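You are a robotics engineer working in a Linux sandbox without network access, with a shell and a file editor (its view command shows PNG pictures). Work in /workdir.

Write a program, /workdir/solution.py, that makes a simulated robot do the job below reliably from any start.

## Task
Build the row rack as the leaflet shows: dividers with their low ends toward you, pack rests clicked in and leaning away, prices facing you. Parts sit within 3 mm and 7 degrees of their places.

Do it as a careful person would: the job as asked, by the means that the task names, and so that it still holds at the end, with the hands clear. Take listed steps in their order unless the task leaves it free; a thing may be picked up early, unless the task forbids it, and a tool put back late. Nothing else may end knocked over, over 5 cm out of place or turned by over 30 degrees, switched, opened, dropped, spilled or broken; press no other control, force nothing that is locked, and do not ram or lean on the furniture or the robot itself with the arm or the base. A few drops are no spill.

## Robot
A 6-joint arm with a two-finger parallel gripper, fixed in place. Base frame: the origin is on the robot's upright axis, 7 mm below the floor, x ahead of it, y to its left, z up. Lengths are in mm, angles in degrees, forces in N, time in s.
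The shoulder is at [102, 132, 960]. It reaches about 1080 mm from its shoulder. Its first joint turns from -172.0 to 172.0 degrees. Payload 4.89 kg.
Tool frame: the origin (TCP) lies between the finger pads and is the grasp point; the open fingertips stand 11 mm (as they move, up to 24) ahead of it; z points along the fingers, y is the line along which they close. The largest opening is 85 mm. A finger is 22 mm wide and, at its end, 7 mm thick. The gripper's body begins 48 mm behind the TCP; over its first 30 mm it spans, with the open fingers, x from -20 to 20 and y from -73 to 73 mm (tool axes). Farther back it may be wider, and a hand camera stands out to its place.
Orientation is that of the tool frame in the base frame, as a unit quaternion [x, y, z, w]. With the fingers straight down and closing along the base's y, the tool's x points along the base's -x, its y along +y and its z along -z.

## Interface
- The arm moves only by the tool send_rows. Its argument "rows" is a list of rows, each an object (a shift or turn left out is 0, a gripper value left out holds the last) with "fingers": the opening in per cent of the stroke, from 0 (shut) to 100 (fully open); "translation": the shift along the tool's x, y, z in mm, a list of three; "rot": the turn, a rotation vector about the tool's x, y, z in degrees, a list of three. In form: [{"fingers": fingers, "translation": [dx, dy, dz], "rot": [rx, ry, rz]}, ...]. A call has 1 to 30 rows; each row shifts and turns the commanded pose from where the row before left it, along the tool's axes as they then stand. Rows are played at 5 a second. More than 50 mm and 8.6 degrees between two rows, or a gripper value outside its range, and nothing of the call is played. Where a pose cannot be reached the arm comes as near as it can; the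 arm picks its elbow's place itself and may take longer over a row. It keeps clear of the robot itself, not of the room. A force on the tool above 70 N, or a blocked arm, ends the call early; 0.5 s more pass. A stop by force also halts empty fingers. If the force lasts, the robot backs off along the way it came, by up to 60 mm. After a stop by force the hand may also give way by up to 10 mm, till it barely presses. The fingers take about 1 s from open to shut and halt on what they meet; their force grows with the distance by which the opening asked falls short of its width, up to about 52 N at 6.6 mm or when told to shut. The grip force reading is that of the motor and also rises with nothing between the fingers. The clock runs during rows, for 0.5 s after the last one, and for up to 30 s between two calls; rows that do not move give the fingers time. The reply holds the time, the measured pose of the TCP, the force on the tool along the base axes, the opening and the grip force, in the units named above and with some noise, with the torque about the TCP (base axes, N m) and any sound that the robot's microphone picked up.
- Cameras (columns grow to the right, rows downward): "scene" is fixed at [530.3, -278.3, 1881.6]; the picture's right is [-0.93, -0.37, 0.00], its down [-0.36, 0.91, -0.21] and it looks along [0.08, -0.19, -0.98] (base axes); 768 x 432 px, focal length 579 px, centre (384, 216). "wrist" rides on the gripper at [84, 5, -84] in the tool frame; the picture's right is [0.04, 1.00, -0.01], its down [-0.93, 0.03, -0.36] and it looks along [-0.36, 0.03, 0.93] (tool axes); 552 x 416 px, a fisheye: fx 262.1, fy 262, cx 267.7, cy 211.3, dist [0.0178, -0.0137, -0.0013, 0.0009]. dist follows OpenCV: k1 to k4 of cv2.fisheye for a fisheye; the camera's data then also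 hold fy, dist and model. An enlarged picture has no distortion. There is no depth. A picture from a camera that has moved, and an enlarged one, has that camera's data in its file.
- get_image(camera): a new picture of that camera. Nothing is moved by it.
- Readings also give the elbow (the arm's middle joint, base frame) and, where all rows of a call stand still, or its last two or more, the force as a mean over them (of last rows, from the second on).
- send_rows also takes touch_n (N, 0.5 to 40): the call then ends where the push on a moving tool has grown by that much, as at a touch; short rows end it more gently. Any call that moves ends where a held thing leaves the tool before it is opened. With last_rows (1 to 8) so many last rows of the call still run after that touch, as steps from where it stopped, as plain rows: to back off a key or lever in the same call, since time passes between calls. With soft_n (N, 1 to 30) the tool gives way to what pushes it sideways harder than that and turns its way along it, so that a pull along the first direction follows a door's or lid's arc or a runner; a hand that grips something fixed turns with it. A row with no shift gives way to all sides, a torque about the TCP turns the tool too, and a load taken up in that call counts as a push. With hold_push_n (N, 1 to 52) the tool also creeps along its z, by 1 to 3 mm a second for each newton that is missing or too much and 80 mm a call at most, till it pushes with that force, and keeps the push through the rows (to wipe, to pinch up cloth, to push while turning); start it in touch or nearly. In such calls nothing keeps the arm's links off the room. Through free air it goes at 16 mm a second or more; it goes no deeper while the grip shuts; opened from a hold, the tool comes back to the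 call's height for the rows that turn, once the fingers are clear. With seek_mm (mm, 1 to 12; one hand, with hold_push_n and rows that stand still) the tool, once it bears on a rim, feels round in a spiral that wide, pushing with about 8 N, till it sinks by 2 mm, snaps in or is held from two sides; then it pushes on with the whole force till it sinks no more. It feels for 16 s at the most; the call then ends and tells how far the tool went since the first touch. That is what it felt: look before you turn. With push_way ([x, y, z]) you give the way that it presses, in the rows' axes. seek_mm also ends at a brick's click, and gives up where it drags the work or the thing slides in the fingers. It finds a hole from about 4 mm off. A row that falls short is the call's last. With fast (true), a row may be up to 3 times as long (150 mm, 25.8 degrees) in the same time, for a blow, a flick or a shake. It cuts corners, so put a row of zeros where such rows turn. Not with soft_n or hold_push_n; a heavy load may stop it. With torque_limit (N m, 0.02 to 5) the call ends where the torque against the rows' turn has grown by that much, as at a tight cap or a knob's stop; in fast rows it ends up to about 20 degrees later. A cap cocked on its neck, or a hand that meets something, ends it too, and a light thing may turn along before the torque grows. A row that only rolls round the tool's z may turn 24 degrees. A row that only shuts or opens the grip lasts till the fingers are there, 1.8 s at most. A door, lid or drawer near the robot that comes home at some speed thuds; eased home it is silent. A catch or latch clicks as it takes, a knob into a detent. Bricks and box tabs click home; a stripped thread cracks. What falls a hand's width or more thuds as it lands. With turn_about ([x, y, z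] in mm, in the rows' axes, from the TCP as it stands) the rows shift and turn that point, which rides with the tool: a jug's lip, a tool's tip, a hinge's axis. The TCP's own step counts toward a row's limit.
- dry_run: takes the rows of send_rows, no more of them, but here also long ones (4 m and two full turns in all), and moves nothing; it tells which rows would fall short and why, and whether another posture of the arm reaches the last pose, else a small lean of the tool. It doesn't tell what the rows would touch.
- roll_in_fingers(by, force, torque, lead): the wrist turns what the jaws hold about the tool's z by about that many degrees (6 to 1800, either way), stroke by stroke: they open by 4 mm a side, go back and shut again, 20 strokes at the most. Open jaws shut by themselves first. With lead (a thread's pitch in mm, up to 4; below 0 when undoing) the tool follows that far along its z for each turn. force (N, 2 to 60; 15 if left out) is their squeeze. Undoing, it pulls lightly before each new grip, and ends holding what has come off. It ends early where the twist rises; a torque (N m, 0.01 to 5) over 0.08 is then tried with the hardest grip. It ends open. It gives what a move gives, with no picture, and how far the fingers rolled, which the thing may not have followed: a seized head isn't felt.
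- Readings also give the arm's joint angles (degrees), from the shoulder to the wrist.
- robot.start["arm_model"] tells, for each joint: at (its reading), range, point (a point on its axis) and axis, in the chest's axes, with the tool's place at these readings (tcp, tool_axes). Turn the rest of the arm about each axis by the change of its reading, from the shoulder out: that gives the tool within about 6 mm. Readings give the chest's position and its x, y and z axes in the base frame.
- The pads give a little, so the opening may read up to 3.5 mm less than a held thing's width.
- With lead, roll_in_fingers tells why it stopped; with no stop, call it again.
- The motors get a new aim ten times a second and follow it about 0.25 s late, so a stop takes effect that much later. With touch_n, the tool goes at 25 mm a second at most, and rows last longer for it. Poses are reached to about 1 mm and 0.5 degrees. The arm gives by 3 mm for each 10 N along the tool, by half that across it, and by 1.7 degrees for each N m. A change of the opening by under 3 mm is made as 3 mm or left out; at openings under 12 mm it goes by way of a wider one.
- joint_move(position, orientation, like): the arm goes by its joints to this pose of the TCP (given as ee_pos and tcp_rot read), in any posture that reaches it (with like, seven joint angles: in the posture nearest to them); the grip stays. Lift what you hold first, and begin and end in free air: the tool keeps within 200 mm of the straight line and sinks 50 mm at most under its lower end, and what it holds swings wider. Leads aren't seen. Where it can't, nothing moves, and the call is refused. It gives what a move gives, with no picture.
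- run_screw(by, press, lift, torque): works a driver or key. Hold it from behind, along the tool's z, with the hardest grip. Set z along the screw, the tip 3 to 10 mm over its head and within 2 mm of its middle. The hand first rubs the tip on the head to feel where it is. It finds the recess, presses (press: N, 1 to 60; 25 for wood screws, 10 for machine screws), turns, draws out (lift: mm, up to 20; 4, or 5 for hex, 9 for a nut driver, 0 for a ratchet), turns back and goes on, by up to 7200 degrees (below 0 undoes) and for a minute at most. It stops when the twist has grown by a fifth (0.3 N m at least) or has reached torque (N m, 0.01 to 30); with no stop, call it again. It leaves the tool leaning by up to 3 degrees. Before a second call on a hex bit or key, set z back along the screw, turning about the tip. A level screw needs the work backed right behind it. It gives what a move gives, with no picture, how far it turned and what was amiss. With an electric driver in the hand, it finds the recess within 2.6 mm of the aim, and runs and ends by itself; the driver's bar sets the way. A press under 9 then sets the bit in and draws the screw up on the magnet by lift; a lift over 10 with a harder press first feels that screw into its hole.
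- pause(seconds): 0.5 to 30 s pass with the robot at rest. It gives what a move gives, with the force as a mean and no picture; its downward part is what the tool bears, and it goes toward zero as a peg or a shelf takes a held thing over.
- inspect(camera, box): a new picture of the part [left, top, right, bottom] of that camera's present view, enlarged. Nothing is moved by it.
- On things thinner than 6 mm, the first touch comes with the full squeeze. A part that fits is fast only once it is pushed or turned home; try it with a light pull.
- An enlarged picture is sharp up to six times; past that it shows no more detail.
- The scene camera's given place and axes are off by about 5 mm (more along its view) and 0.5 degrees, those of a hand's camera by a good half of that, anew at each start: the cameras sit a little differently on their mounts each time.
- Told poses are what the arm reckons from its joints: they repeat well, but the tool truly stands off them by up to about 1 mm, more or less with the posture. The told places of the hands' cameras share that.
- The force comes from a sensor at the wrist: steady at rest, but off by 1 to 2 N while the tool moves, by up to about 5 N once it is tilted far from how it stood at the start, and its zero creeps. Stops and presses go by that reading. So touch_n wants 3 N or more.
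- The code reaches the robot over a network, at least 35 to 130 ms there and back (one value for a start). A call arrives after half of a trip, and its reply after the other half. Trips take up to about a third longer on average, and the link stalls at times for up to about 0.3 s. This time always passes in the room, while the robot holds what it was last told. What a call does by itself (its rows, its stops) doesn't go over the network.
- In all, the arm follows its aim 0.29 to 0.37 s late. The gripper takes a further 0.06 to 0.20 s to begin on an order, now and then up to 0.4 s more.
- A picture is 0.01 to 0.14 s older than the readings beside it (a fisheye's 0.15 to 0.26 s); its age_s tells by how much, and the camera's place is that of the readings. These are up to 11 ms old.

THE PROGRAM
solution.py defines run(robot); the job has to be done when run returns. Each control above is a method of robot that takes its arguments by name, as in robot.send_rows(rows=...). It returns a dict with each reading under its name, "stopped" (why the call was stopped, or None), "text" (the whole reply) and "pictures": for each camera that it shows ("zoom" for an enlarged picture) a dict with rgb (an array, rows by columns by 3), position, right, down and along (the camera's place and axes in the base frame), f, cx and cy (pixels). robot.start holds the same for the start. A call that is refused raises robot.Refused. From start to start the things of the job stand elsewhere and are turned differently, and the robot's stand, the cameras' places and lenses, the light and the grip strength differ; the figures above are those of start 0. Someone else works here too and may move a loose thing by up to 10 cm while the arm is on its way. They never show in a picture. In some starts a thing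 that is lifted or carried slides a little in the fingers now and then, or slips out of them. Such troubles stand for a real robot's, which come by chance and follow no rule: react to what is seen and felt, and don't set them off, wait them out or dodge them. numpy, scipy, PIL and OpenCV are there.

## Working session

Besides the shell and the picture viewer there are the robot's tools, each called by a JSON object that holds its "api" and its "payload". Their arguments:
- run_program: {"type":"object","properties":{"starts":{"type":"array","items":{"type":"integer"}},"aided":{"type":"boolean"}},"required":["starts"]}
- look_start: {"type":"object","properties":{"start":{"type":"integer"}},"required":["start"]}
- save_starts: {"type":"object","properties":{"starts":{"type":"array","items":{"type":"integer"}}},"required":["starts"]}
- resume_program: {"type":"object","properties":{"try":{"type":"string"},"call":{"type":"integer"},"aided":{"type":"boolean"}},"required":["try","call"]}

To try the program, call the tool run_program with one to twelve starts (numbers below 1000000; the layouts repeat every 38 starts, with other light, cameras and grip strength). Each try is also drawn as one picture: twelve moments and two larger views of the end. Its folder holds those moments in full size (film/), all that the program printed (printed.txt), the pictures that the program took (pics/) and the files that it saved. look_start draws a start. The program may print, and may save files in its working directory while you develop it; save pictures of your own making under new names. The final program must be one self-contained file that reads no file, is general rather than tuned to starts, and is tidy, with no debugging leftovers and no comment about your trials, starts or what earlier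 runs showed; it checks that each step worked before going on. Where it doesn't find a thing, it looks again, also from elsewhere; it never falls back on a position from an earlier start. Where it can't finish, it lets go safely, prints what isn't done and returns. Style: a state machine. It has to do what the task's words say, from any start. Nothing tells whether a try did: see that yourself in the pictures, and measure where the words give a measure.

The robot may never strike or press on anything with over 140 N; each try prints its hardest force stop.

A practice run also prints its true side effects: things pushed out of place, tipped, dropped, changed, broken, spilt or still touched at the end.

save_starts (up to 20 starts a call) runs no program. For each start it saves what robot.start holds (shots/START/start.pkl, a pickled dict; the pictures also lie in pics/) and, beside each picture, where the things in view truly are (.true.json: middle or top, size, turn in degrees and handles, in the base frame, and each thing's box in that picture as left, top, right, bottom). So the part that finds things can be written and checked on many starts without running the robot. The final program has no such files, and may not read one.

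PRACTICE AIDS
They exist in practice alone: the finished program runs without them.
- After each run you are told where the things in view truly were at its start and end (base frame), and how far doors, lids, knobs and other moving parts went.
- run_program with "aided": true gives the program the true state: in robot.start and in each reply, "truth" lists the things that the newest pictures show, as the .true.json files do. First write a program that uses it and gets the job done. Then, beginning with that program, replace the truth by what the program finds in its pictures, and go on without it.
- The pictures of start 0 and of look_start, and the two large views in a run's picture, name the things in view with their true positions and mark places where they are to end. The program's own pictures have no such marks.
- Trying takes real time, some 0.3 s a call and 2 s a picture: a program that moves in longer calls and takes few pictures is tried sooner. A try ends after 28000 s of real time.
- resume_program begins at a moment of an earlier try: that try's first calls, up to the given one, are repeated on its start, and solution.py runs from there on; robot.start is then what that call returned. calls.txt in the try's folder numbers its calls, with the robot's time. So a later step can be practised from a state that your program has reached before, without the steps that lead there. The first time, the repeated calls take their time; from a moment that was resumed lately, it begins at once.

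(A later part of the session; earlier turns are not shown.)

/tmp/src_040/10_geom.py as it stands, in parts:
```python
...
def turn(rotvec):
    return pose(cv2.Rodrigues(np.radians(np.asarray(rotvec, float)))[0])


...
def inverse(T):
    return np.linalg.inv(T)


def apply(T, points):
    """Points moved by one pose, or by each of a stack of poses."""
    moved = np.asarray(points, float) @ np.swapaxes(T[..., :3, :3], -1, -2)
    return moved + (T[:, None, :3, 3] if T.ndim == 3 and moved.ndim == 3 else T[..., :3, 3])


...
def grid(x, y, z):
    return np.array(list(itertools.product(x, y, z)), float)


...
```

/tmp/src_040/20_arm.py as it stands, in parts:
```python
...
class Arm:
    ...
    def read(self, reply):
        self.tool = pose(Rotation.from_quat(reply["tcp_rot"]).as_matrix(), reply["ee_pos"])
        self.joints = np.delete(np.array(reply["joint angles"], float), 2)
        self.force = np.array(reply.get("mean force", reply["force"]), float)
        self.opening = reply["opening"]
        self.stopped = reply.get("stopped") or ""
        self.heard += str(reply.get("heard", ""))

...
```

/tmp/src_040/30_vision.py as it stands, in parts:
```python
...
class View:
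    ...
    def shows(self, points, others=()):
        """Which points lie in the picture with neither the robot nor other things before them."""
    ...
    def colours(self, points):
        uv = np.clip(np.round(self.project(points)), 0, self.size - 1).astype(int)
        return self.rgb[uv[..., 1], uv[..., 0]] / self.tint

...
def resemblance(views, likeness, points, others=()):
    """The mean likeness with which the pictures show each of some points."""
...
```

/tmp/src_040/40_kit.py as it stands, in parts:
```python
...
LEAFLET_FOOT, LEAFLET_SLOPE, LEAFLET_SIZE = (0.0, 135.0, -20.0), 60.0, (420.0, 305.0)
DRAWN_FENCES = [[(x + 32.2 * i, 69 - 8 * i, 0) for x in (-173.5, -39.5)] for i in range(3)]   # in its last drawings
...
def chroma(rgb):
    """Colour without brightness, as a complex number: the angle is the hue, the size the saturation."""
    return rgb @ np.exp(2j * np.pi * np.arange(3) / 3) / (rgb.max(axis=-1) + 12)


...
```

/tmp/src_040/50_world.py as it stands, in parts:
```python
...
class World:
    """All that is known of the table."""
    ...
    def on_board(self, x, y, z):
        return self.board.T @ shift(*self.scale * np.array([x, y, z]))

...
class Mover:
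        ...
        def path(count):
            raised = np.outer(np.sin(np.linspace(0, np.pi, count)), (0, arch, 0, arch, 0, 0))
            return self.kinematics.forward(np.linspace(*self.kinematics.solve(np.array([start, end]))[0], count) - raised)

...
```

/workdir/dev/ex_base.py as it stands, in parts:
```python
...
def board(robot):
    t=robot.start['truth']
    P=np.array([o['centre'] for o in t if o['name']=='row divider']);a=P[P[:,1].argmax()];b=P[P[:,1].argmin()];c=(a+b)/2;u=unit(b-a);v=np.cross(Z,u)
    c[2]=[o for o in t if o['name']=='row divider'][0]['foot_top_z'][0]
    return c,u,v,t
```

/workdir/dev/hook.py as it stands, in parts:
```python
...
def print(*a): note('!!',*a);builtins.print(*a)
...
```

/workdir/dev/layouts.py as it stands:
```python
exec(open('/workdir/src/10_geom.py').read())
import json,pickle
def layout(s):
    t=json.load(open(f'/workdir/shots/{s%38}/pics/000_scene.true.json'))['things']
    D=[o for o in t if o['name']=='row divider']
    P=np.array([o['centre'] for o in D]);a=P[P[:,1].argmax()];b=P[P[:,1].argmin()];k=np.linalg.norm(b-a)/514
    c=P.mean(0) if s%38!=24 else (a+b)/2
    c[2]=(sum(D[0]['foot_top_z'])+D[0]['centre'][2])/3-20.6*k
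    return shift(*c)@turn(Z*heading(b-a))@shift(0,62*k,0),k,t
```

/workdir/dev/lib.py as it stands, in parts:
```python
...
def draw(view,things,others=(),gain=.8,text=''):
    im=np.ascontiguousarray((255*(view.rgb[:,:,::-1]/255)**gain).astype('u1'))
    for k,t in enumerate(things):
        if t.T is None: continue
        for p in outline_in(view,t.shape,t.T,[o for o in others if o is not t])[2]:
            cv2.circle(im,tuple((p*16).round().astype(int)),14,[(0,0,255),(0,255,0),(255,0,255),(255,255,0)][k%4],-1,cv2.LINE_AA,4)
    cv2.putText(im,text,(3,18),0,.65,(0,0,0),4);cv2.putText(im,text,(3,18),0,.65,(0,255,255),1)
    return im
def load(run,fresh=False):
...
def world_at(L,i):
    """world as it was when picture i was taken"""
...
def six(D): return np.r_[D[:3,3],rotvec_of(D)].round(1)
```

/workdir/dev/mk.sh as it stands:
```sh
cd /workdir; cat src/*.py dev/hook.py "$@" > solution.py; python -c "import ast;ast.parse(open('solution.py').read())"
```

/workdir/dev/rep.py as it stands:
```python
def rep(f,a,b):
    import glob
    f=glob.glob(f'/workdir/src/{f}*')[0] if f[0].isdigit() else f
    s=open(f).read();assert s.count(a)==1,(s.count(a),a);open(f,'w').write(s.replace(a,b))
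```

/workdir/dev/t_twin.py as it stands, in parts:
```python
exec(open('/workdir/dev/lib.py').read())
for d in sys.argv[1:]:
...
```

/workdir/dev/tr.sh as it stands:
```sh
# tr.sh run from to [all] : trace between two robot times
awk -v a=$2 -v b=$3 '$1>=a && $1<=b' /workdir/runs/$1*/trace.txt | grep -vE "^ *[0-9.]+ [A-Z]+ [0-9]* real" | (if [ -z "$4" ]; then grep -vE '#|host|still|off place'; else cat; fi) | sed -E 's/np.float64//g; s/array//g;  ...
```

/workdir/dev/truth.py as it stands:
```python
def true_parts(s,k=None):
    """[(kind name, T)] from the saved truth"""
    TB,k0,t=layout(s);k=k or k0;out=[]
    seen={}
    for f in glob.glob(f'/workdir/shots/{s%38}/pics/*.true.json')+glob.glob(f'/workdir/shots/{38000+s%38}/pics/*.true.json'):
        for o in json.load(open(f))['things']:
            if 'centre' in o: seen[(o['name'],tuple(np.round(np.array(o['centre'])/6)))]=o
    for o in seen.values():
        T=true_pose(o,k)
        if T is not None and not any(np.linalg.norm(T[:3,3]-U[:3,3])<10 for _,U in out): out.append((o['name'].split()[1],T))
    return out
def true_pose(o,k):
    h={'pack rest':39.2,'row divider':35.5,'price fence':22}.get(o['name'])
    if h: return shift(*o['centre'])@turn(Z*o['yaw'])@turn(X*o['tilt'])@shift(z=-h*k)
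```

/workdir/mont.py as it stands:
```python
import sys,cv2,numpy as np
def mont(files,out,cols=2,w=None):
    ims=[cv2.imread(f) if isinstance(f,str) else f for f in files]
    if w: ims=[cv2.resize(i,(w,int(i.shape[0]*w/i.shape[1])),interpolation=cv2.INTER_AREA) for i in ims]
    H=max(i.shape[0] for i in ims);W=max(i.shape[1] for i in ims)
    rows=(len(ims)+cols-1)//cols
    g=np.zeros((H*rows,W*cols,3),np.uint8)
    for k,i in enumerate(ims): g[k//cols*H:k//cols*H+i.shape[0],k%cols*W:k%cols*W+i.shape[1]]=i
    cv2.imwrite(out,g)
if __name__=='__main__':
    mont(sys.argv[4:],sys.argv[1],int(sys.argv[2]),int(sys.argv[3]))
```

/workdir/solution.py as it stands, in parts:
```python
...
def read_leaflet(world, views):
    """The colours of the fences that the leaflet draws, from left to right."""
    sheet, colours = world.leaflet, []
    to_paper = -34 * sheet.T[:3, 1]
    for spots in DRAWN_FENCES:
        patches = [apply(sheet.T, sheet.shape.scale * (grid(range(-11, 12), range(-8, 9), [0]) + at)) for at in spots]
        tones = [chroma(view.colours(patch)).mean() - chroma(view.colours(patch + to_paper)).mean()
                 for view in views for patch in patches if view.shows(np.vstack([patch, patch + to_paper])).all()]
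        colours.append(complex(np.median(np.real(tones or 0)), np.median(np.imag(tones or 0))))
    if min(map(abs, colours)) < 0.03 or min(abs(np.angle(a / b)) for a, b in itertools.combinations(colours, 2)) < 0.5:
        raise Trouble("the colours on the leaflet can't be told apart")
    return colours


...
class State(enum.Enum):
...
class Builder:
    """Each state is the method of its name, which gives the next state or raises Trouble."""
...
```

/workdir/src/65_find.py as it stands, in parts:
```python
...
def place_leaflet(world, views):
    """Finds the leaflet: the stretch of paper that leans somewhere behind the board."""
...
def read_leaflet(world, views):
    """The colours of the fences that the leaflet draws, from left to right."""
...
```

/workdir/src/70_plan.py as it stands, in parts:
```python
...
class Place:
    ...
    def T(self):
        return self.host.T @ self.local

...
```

View /tmp/m.png

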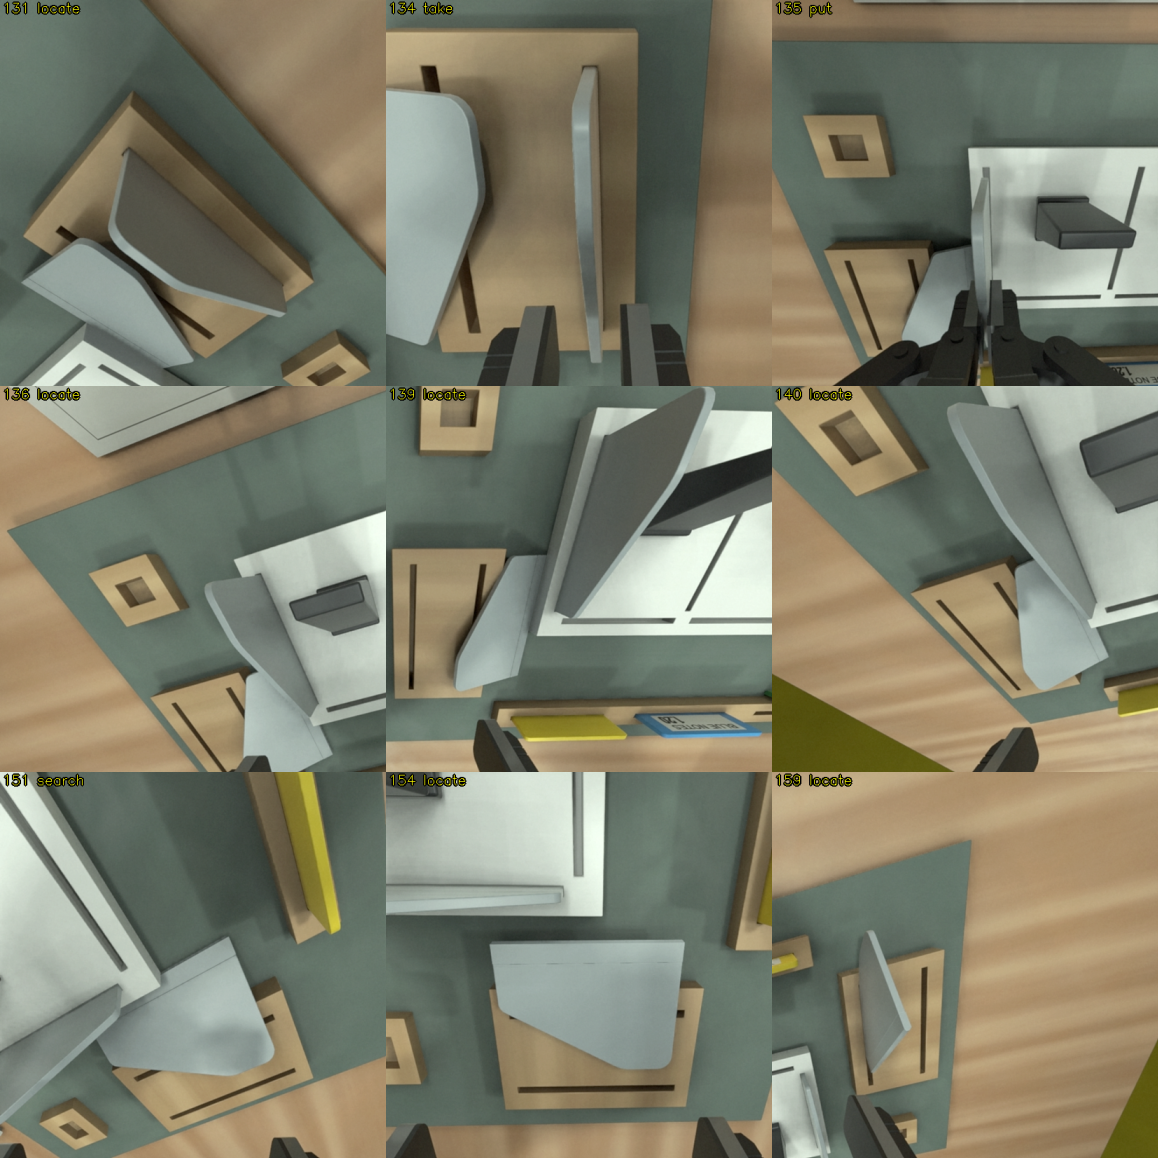

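```bash
cd /workdir && sh dev/tr.sh 040_start114028 0 170 | cut -c1-130 | head -8; python dev/v.py 040_start114028 "0,56,59,70,76,90" 3;  sh dev/tr.sh 040_start114025 0 330 | cut -c1-130 | grep -E "hues|!!"; sed -n 1,200p src/60_survey.py | head -130
```

```text
 132.5 dry would fall short: row 15 (row 15: the arm would meet the robot's body; short by 53.0 mm and 6.0 degrees; no clear postu
 132.5 dry would fall short: row 14, 15, 16, 17 (row 14: the arm would meet the robot's body; short by 8.0 mm and 1.0 degrees; no 
 132.5 dry would fall short: row 16 (row 16: the arm would meet the robot's body; short by 55.0 mm and 6.0 degrees; no clear postu
 132.5 dry would fall short: row 15, 16, 17, 18 (row 15: the arm would meet the robot's body; short by 53.0 mm and 6.0 degrees; no
 132.5 dry would fall short: row 15, 16, 17, 18 (row 15: the arm would meet the robot's body; short by 7.0 mm and 1.0 degrees; no 
 132.5 dry would fall short: row 15 (row 15: the arm would meet the robot's body; short by 53.0 mm and 6.0 degrees; no clear postu
 132.5 dry would fall short: row 14, 15, 16, 17 (row 14: the arm would meet the robot's body; short by 8.0 mm and 1.0 degrees; no 
 132.5 dry would fall short: row 16 (row 16: the arm would meet the robot's body; short by 55.0 mm and 6.0 degrees; no clear postu
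 144.8 !! STOCK: the colours on the leaflet can't be told apart
 287.7 hues [-159.88 49.93 109.16]


# --------------------------------------------------------------------------- the base, the board and the cameras

LEVEL = (6, 6, 3, 0.05, 0.05, 2)   # freedom of a thing that lies flat
WRIST_PLAY, SCENE_PLAY = (3, 3, 5, 0.4, 0.4, 0.4), (5, 5, 10, 0.5, 0.5, 0.5)
OPEN_PADS = Shape([[(across * x, side * (STROKE / 2 + y), z) for across in (-1, 1) for y in (0, 6.75)
                    for x, z in ((9.25, 10), (10.75, 1.25), (10.75, -26.5))] for side in (-1, 1)], spacing=2.0)


def onto_level(view, uv, height):
    rays = view.rays(uv)
    return view.eye + rays * ((height - view.eye[2]) / rays[..., 2:])


def spot_base(view, builder):
    """The pose of the base, a white oblong with slots, in a scene picture, as if its scale were 1; or None."""
    shape = base_shape(1.0)
    length, width = np.ptp(shape.corners, axis=0)[:2]
    grey = cv2.morphologyEx(view.rgb.min(axis=2), cv2.MORPH_CLOSE, np.ones((5, 5)))
    grey = cv2.morphologyEx(grey, cv2.MORPH_OPEN, cv2.getStructuringElement(cv2.MORPH_ELLIPSE, (15, 15)))
    guesses = []
    for level in range(70, 250, 15):
        for contour in cv2.findContours(np.uint8(grey > level), cv2.RETR_LIST, cv2.CHAIN_APPROX_SIMPLE)[0]:
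            if not 2000 < cv2.contourArea(contour) < 40000:
                continue
            flat = np.float32((onto_level(view, contour[:, 0], view.eye[2] - 1000) - view.eye)[:, :2])
            centre, sides, angle = cv2.minAreaRect(flat)
            oblong = abs(min(sides) / max(sides) * length / width - 1) < 0.15
            if oblong and cv2.contourArea(flat) > 0.85 * sides[0] * sides[1]:
                T = shift(*view.eye + np.array([*centre, -1000]) * length / max(sides))
                T = T @ turn(Z * (angle if sides[0] > sides[1] else angle + 90))
                guesses.append(T if T[:3, 1] @ (T[:3, 3] - builder) > 0 else T @ turn(Z * 180))
    fits = [refine([view], shape, T, (30, 30, 30, 0.1, 0.1, 3), (6, 4, 3, 2), white=True) for T in guesses]
    scores = [support([view], shape, T, white=True) for T in fits]
    return fits[np.argmax(scores)] if fits and max(scores) > 0.45 else None


def sight_base(view, shape, near, radius):
    """The base's edge points (at scale 1) and their pixels, from a fit to this view alone; None without a match."""
    guesses = [shift(*farther * (near[:3, 3] - view.eye)) @ near @ turn(Z * yaw)
               for farther in np.linspace(-1, 1, 21) * radius / 350 for yaw in (-1.5, 0, 1.5)]
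    fits = [refine([view], shape, T, (9, 9, 9, 2, 2, 2), (6, 4, 3, 2, 1.5, 1, 0.7), white=True)
            for _, T in search([view], shape, brightness, guesses, disc(radius, 2.5), 2.5, keep=5, count=180)]
    scores = [support([view], shape, T, white=True) for T in fits]
    if max(scores) < 0.73:
        return None
    chosen, _, uv, _ = outline_in(view, shape, fits[np.argmax(scores)], ())
    return view, shape.points[chosen] / shape.scale, uv


def sight_pads(view):
    """The edge points of the open fingers' pads and their pixels in a wrist picture; None without a match."""
    tool, view.in_front, view.spheres = view.in_front[0].T, [], np.zeros((0, 3))
    fits = [refine([view], OPEN_PADS, tool @ shift(*off), (3, 3, 3, 0.01, 0.01, 0.01), (3, 2, 1.5, 1, 0.7, 0.5))
            for off in grid((-4, 0, 4), [0], range(-9, 10, 3))]
    scores = [support([view], OPEN_PADS, T, slack=0.3) for T in fits]
    if max(scores) < 0.68:
        return None
    chosen, _, uv, _ = outline_in(view, OPEN_PADS, fits[np.argmax(scores)], ())
    return view, apply(tool, OPEN_PADS.points[chosen]), uv


def calibrate(eyes, sightings, pads, base):
    """Fits the base's pose and scale together with the way both cameras sit."""
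    wrist, scene = eyes.mounts["wrist"], eyes.mounts["scene"]
    base, sigma = levelled(base), np.array((50, 50, 50, 2, 2, 5, 0.04, *WRIST_PLAY, *SCENE_PLAY))

    def misses(x):
        rows = [x / sigma]
        placed = [(view, apply(base @ twist(x), points * (1 + x[6])), uv) for view, points, uv in filter(None, sightings)]
        for view, points, uv in (*placed, *filter(None, pads)):
            camera = view.told @ twist(x[7:13] if view.mount is wrist else x[13:])
            rows.append(0.4 * (view.project(points, camera) - uv).ravel() / view.magnification(points.mean(axis=0)))
        return np.concatenate(rows)

    best = least_squares(misses, np.zeros(len(sigma)), x_scale=sigma).x
    if misses(best).std() > 0.25:
        raise Trouble("the pictures of the base do not agree")
    wrist[:], scene[:] = best[7:13], best[13:]
    return base @ twist(best), 1 + best[6]


def place_board(world, views):
    """Finds the board round about the base, which need not lie square or flat on it."""
    board = world.board
    guesses = [board.T @ shift(z=z) @ turn(Z * yaw) for z in (0, -4, -8, -12, -16) for yaw in range(-6, 7)]
    fits = [refine(views, board.shape, T, LEVEL, (4, 3, 2, 1.5, 1), [world.base])
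            for _, T in search(views, board.shape, anything, guesses, disc(24, 3), 3, [world.base], 2, 180)]
    board.T = max(fits, key=lambda T: support(views, board.shape, T, [world.base]))


def from_above(world, point, distance, yaw, lean=0):
    """A tool pose with the wrist camera about that far from a point, on the builder's side of the fingers."""
    return pose(world.board.T[:3, :3], point) @ turn(Z * yaw) @ frame(-Y, -Z) @ turn(-Y * lean) @ shift(z=85 - distance)


def survey(mover, eyes, first_yaw):
    """Finds the base and the board, and calibrates the cameras on the base."""
    base = spot_base(eyes.whole_scene(), mover.kinematics.origin)
    if base is None:
        raise Trouble("the base is not to be seen")
    world = mover.world = World(base, 1.0)
    views = [eyes.zoom("scene", world.base.corners)]
    sightings, pads = [sight_base(views[0], world.base.shape, base, 10)], []
    for yaw, lean, distance in ((0, 18, 320), (80, 0, 280), (-10, 36, 260), (-90, 18, 280)):
        doubt = 20 if any(sightings[1:]) else 55
        mover.look_at(world.base.middle, distance, like=from_above(world, world.base.middle, distance, first_yaw + yaw, lean))
        views.append(eyes.zoom("wrist", world.base.corners, doubt))
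        sightings = [sighting or sight_base(view, world.base.shape, world.base.T, doubt)
                     for sighting, view in itertools.zip_longest(sightings, views)]
        pads.append(sight_pads(eyes.zoom("wrist", apply(mover.arm.tool, OPEN_PADS.corners), 6)))
        world = mover.world = World(*calibrate(eyes, sightings, pads, world.base.T))
    if not sightings[0] or sightings.count(None) > 1:
        raise Trouble("too few pictures show the base")
    white = apply(world.base.T, grid(range(-140, 141, 7), range(-35, 51, 7), [0]))
    for tint in eyes.tints.values():
        rgb = np.vstack([view.colours(white[view.shows(white)]) for view in views if view.tint is tint])
        rgb = rgb[rgb.max(axis=1) <= max(245, np.percentile(rgb.max(axis=1), 30))]
        tint *= np.median(rgb / rgb.mean(axis=1, keepdims=True).clip(1), axis=0)
    place_board(world, views)
    return world, views
```

View /tmp/m.png

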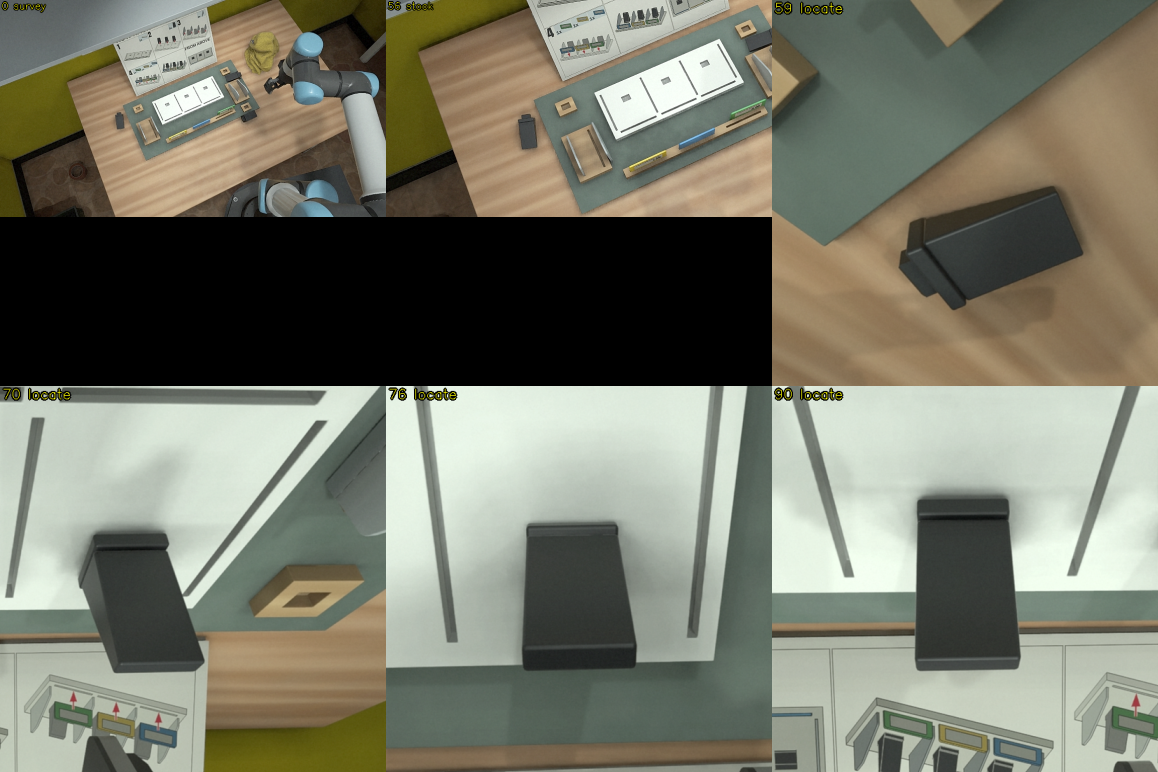

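```bash
cd /workdir && cat > /tmp/t5.py <<'E'
exec(open('/workdir/dev/lib.py').read())
L=load('040_start114025');tags=[e['tag'] for e in L['log']]
print([(k,len(list(g))) for k,g in itertools.groupby(tags)][:6])
ims=[]
for lo in (0,tags.index('survey',tags.index('stock'))):
    a=tags.index('stock',lo);b=a
    while tags[b]=='stock': b+=1
    idx=[lo+2,lo+4,lo+6,lo+8,*range(a,b-4,3),*range(b-4,b)]
    vs=[L['view'](i) for i in idx];e=L['log'][b-1];w=World(e['world'][0],L['scale']);w.board.T=e['world'][1]
    stand, along = w.on_board(*LEAFLET_FOOT) @ turn(X * LEAFLET_SLOPE), np.arange(-500, 500, 2)
    strip = apply(stand, grid(along, range(25, 45, 4), [0]))
    print(resemblance(vs, paperiness, strip).reshape(len(along), -1).mean(axis=1).reshape(-1,10).mean(axis=1))
    place_leaflet(w,vs);print(six(inverse(w.board.T)@w.leaflet.T),w.leaflet.shape.scale)
    try: print(np.angle(read_leaflet(w,vs),deg=True))
    except Trouble as t: print(t)
    ims+=[draw(v,[w.leaflet]) for v in vs[-3:-2]]
mont(ims,'/tmp/m.png',2)
E
python /tmp/t5.py
```

```text
[('survey', 10), ('stock', 49), ('survey', 10), ('stock', 49), ('locate', 3), ('take', 1)]
[0.   0.   0.   0.   0.   0.   0.   0.   0.   0.   0.   0.01 0.   0.   0.   0.13 0.9  0.95 0.95 0.96 0.96 0.97 0.97 0.97 0.97 0.97 0.97 0.97 0.97 0.97 0.97 0.97 0.97
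 0.97 0.97 0.96 0.11 0.03 0.   0.   0.   0.   0.   0.   0.   0.   0.04 0.03 0.   0.  ]
[ 15.1 141.7 -20.1  60.3  -1.   -1.9] 0.9721288984861618
[-162.31   51.87  118.65]
[0.   0.   0.   0.   0.   0.   0.   0.   0.   0.   0.   0.01 0.   0.   0.   0.15 0.93 0.97 0.97 0.97 0.97 0.97 0.97 0.97 0.97 0.97 0.97 0.97 0.97 0.97 0.97 0.97 0.97
 0.97 0.96 0.95 0.08 0.   0.   0.   0.   0.   0.   0.   0.   0.   0.   0.   0.   0.  ]
[ 17.4 140.8 -18.9  63.8  -0.   -1.9] 0.9536679300790051
[-159.88   49.93  109.16]
```

View /tmp/m.png

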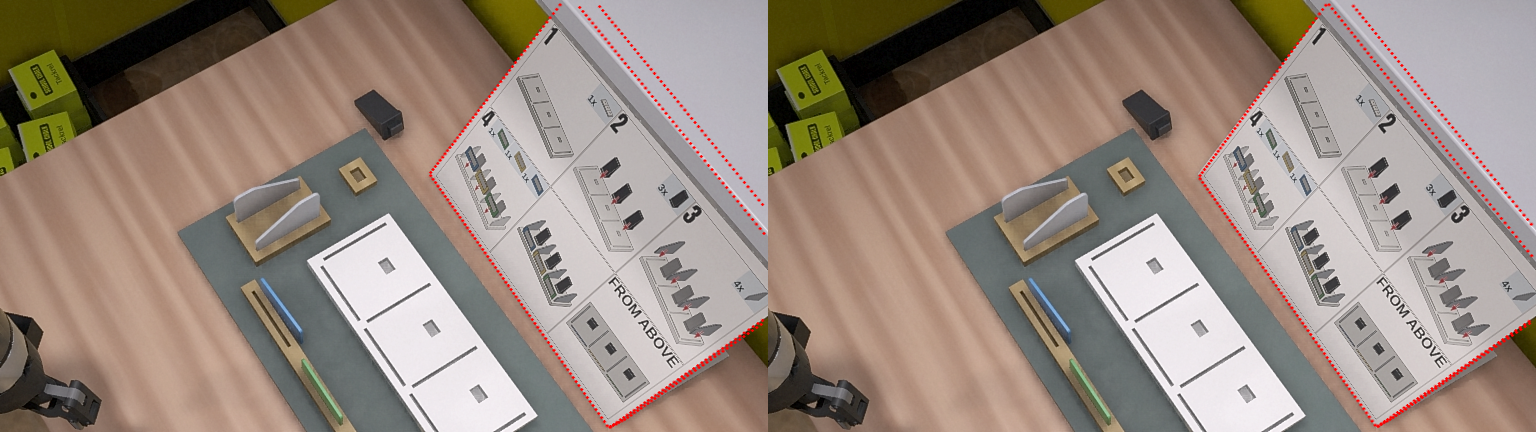

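```bash
cd /workdir && python - <<'E'
import pickle,glob,numpy as np
np.set_printoptions(suppress=True,precision=3)
out=[]
for d in sorted(glob.glob('runs/03[6789]*')+glob.glob('runs/04*')):
    try: L=pickle.load(open(d+'/log.pkl','rb'))
    except Exception: continue
    c=np.array(L['colours']);out.append((np.abs(c).min(),d[5:],np.abs(c),np.angle(c,deg=True).round(),round(L['leaflet'][1],3)))
for o in sorted(out,key=lambda o:o[0])[:10]: print(*o[1:])
print(len(out),np.percentile([o[0] for o in out],[25,50,75]))
print(np.percentile([o[3] for o in out],[0,50,100],axis=0))
E
```

```text
040_start114025 [0.034 0.075 0.046] [-160.   50.  109.] 0.954
038_start114001 [0.039 0.096 0.048] [-160.   48.  110.] 1.004
039_start114014 [0.041 0.092 0.062] [-161.   50.  101.] 0.965
039_start114008 [0.045 0.07  0.049] [-153.   56.  111.] 0.951
040_start114022 [0.052 0.081 0.046] [-162.   49.  108.] 0.927
037_start76000 [0.068 0.087 0.047] [-143.   56.  135.] 0.959
039_start114015 [0.072 0.08  0.048] [-149.   52.  122.] 0.93
039_start114012 [0.075 0.115 0.049] [-136.   49.  118.] 0.961
040_start114032 [0.05  0.097 0.057] [-166.   46.  105.] 0.965
038_start114021 [0.057 0.087 0.056] [-153.   51.  127.] 0.943
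46 [0.06  0.07  0.079]
[[-167.   42.  101.]
 [-153.   51.  117.]
 [-136.   61.  148.]]
```

```bash
cd /workdir && cat > /tmp/t6.py <<'E'
exec(open('/workdir/dev/lib.py').read())
R=[]
for d in sorted(glob.glob('runs/03[789]*')+glob.glob('runs/04*')):
    if not os.path.exists(d+'/log.pkl'): continue
    L=load(d[5:]);tags=[e['tag'] for e in L['log']]
    a=tags.index('stock');b=a
    while tags[b]=='stock': b+=1
    vs=[L['view'](i) for i in [2,4,6,8,*range(a,b-4,3),*range(b-4,b)]];w,_=world_at(L,tags.index('locate'))
    sheet=w.leaflet;to_paper=-34*sheet.T[:3,1];row=[]
    for power in (0,1,2):
        cs=[]
        for spots in DRAWN_FENCES:
            patches=[apply(sheet.T, sheet.shape.scale * (grid(range(-11, 12), range(-8, 9), [0]) + at)) for at in spots]
            ds=[chroma(v.colours(p))-chroma(v.colours(p+to_paper)).mean() for v in vs for p in patches if v.shows(np.vstack([p,p+to_paper])).all()]
            t=[np.average(x,weights=np.abs(x)**power) for x in ds];cs.append(complex(np.median(np.real(t)),np.median(np.imag(t))))
        row.append(cs)
    real=[]
    for p in w.parts[7:]:
        if p.T is None: real.append(np.nan);continue
        pts=apply(p.T,w.scale*grid(range(-36,37,4),[0],[43]));c=np.concatenate([chroma(v.colours(pts))[v.shows(pts)] for v in vs]);real.append(complex(np.median(c.real),np.median(c.imag)))
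    R.append([*row,real])
R=np.array(R)
for k in range(3):
    print(k,'mag',np.abs(R[:,k]).min(axis=0),'hue-real',np.nanpercentile(np.angle(R[:,k]/R[:,3],deg=True),[0,10,50,90,100],axis=0).T.round().tolist())
E
python /tmp/t6.py 2>&1 | grep -v Warn
```

```text
  print(k,'mag',np.abs(R[:,k]).min(axis=0),'hue-real',np.nanpercentile(np.angle(R[:,k]/R[:,3],deg=True),[0,10,50,90,100],axis=0).T.round().tolist())
0 mag [0.03 0.07 0.04] hue-real [[-19.0, -15.0, -3.0, 9.0, 19.0], [-9.0, -5.0, -0.0, 6.0, 14.0], [-30.0, -21.0, -7.0, 3.0, 27.0]]
1 mag [0.08 0.11 0.07] hue-real [[-17.0, -8.0, 3.0, 11.0, 16.0], [-15.0, -10.0, -6.0, 1.0, 10.0], [-28.0, -20.0, -6.0, 1.0, 23.0]]
2 mag [0.11 0.14 0.08] hue-real [[-14.0, -7.0, 3.0, 9.0, 15.0], [-14.0, -11.0, -5.0, 0.0, 10.0], [-25.0, -19.0, -2.0, 3.0, 26.0]]
```

```bash
cd /workdir && python - <<'E'
exec(open('dev/rep.py').read())
rep('65','''        tones = [chroma(view.colours(patch)).mean() - chroma(view.colours(patch + to_paper)).mean()
                 for view in views for patch in patches if view.shows(np.vstack([patch, patch + to_paper])).all()]
''','''        inks = [chroma(view.colours(patch)) - chroma(view.colours(patch + to_paper)).mean()
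                for view in views for patch in patches if view.shows(np.vstack([patch, patch + to_paper])).all()]
        tones = [np.average(ink, weights=np.abs(ink) ** 2 + 1e-9) for ink in inks]
''')
E
cat > dev/stand.py <<'E'


_stopovers=stopovers
def stopovers(world,kind):
    g=_stopovers(world,kind)
    return g[-10:]+g[:-10] if kind.name=='pack rest' else g
_choose=Builder.choose
def _c(self):
    s=_choose(self)
    return State.FINISH if self.part and self.part.kind.name!='pack rest' else s
Builder.choose=_c
E
sh dev/mk.sh && python dev/smoke.py 030_start38027:187 | uniq -c | tail -5; sh dev/mk.sh dev/stand.py; tail -12 solution.py
```

```text
      1 The rack is built.
        pickle.dump(out,open('log.pkl','wb'))


_stopovers=stopovers
def stopovers(world,kind):
    g=_stopovers(world,kind)
    return g[-10:]+g[:-10] if kind.name=='pack rest' else g
_choose=Builder.choose
def _c(self):
    s=_choose(self)
    return State.FINISH if self.part and self.part.kind.name!='pack rest' else s
Builder.choose=_c
```

{"api": "run_program", "payload": {"starts": [114031,114028,114013,114022]}}

```text
start 114031: the program ran to its end; ended at 549 s after 373 calls; force stops 0; side effects: none; picture: runs/041_start114031/film.png
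truly, at the start (base frame, mm): row divider middle [581.0, 489.0, 780.0], turned -176.0 degrees; row divider middle [584.0, 442.0, 780.0], turned -176.0 degrees; row divider middle [613.0, 24.0, 780.0], turned -176.0 degrees; row divider middle [617.0, -23.0, 780.0], turned -176.0 degrees; price fence middle [498.0, 228.0, 764.0], turned 97.0 degrees; price fence middle [526.0, 109.0, 766.0], turned 94.0 degrees; price fence middle [510.0, 346.0, 766.0], turned 94.0 degrees; pack rest middle [684.0, 434.0, 755.0], turned -120.0 degrees; pack rest middle [754.0, -37.0, 749.0], turned 98.0 degrees; pack rest middle [471.0, -42.0, 740.0], turned -169.0 degrees; row rack parts board middle [627.0, 235.0, 746.0], turned -86.0 degrees; row rack base middle [660.0, 237.0, 750.0], turned -86.0 degrees
truly, at the end (base frame, mm): row divider middle [581.0, 489.0, 780.0], turned -176.0 degrees; row divider middle [584.0, 442.0, 780.0], turned -176.0 degrees; row divider middle [613.0, 25.0, 780.0], turned -176.0 degrees; row divider middle [617.0, -23.0, 780.0], turned -176.0 degrees; price fence middle [499.0, 228.0, 764.0], turned 97.0 degrees; price fence middle [526.0, 109.0, 766.0], turned 94.0 degrees; price fence middle [510.0, 346.0, 766.0], turned 94.0 degrees; pack rest middle [672.0, 340.0, 788.0], turned -87.0 degrees; pack rest middle [679.0, 240.0, 788.0], turned -86.0 degrees; pack rest middle [686.0, 139.0, 788.0], turned -86.0 degrees; row rack parts board middle [627.0, 235.0, 746.0], turned -86.0 degrees
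Not fitted: divider, divider, divider, divider, fence, fence, fence

start 114028: the program ran to its end; ended at 605 s after 460 calls; force stops 0; side effects: none; picture: runs/041_start114028/film.png
truly, at the start (base frame, mm): row divider middle [516.0, 570.0, 777.0], turned -168.0 degrees; row divider middle [535.0, 509.0, 774.0], turned -167.0 degrees; row divider middle [608.0, 116.0, 777.0], turned -168.0 degrees; row divider middle [618.0, 70.0, 777.0], turned -168.0 degrees; price fence middle [488.0, 304.0, 763.0], turned 102.0 degrees; price fence middle [464.0, 420.0, 763.0], turned -78.0 degrees; price fence middle [528.0, 174.0, 760.0], turned -80.0 degrees; pack rest middle [607.0, 666.0, 737.0], turned -95.0 degrees; pack rest middle [693.0, 84.0, 745.0], turned -179.0 degrees; pack rest middle [479.0, 78.0, 741.0], turned 11.0 degrees; row rack base middle [627.0, 332.0, 747.0], turned -78.0 degrees; row rack parts board middle [594.0, 325.0, 742.0], turned -78.0 degrees; row rack leaflet middle [856.0, 373.0, 869.0], turned -78.0 degrees; yellow t-shirt middle [797.0, -95.0, 767.0], its own corners (two of the hem, then the upper outer ends) [[713.0, -102.0, 732.0], [798.0, -66.0, 732.0], [833.0, -191.0, 731.0], [725.0, -33.0, 731.0]], the middle of its top edge [897.0, -145.0, 737.0], 17% lying open
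truly, at the end (base frame, mm): row divider middle [516.0, 570.0, 777.0], turned -168.0 degrees; row divider middle [534.0, 510.0, 756.0], turned -169.0 degrees; row divider middle [608.0, 116.0, 777.0], turned -168.0 degrees; row divider middle [618.0, 70.0, 777.0], turned -168.0 degrees; price fence middle [488.0, 304.0, 763.0], turned 102.0 degrees; price fence middle [464.0, 420.0, 763.0], turned -78.0 degrees; price fence middle [528.0, 174.0, 760.0], turned -80.0 degrees; pack rest middle [665.0, 237.0, 785.0], turned -78.0 degrees; pack rest middle [625.0, 434.0, 785.0], turned -78.0 degrees; pack rest middle [645.0, 336.0, 785.0], turned -78.0 degrees
Not fitted: divider, divider, divider, divider, fence, fence, fence

start 114013: the program ran to its end; ended at 789 s after 514 calls; force stops 0; side effects: none; picture: runs/041_start114013/film.png
truly, at the start (base frame, mm): row divider middle [722.0, 210.0, 793.0], turned 166.0 degrees; row divider middle [710.0, 162.0, 793.0], turned 166.0 degrees; row divider middle [603.0, -262.0, 793.0], turned 166.0 degrees; row divider middle [590.0, -310.0, 793.0], turned 166.0 degrees; price fence middle [574.0, -29.0, 779.0], turned 76.0 degrees; price fence middle [544.0, -150.0, 779.0], turned 76.0 degrees; price fence middle [605.0, 91.0, 779.0], turned 76.0 degrees; pack rest middle [930.0, 206.0, 755.0], turned 46.0 degrees; pack rest middle [700.0, -374.0, 760.0], turned -77.0 degrees; pack rest middle [452.0, -275.0, 756.0], turned 20.0 degrees
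truly, at the end (base frame, mm): row divider middle [722.0, 210.0, 793.0], turned 166.0 degrees; row divider middle [710.0, 162.0, 793.0], turned 166.0 degrees; row divider middle [602.0, -262.0, 793.0], turned 166.0 degrees; row divider middle [590.0, -311.0, 793.0], turned 166.0 degrees; price fence middle [574.0, -29.0, 779.0], turned 76.0 degrees; price fence middle [544.0, -150.0, 779.0], turned 76.0 degrees; price fence middle [605.0, 91.0, 779.0], turned 76.0 degrees; pack rest middle [711.0, -173.0, 802.0], turned -105.0 degrees; pack rest middle [737.0, -71.0, 802.0], turned -104.0 degrees; pack rest middle [764.0, 31.0, 802.0], turned -105.0 degrees
PUT: the part slipped out of the fingers
PUT: the part slipped out of the fingers
Not fitted: divider, divider, divider, divider, fence, fence, fence

start 114022: the program ran to its end; ended at 571 s after 396 calls; force stops 0; side effects: none; picture: runs/041_start114022/film.png
truly, at the start (base frame, mm): row divider middle [807.0, -65.0, 786.0], turned 142.0 degrees; row divider middle [778.0, -102.0, 786.0], turned 142.0 degrees; row divider middle [521.0, -428.0, 786.0], turned 142.0 degrees; row divider middle [492.0, -465.0, 786.0], turned 142.0 degrees; price fence middle [587.0, -215.0, 772.0], turned 52.0 degrees; price fence middle [514.0, -308.0, 772.0], turned 52.0 degrees; price fence middle [659.0, -123.0, 772.0], turned 52.0 degrees; pack rest middle [953.0, -107.0, 751.0], turned 76.0 degrees; pack rest middle [637.0, -622.0, 746.0], turned 152.0 degrees; pack rest middle [422.0, -486.0, 750.0], turned 179.0 degrees; row rack parts board middle [672.0, -282.0, 751.0], turned -128.0 degrees; row rack base middle [698.0, -303.0, 756.0], turned -128.0 degrees
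truly, at the end (base frame, mm): row divider middle [807.0, -65.0, 786.0], turned 142.0 degrees; row divider middle [778.0, -102.0, 786.0], turned 142.0 degrees; row divider middle [521.0, -428.0, 786.0], turned 142.0 degrees; row divider middle [492.0, -465.0, 786.0], turned 142.0 degrees; price fence middle [587.0, -215.0, 772.0], turned 52.0 degrees; price fence middle [514.0, -308.0, 772.0], turned 52.0 degrees; price fence middle [659.0, -123.0, 772.0], turned 52.0 degrees; pack rest middle [774.0, -236.0, 794.0], turned -128.0 degrees; pack rest middle [651.0, -393.0, 794.0], turned -128.0 degrees; pack rest middle [712.0, -314.0, 794.0], turned -128.0 degrees; row rack parts board middle [672.0, -282.0, 751.0], turned -128.0 degrees
Not fitted: divider, divider, divider, divider, fence, fence, fence
```

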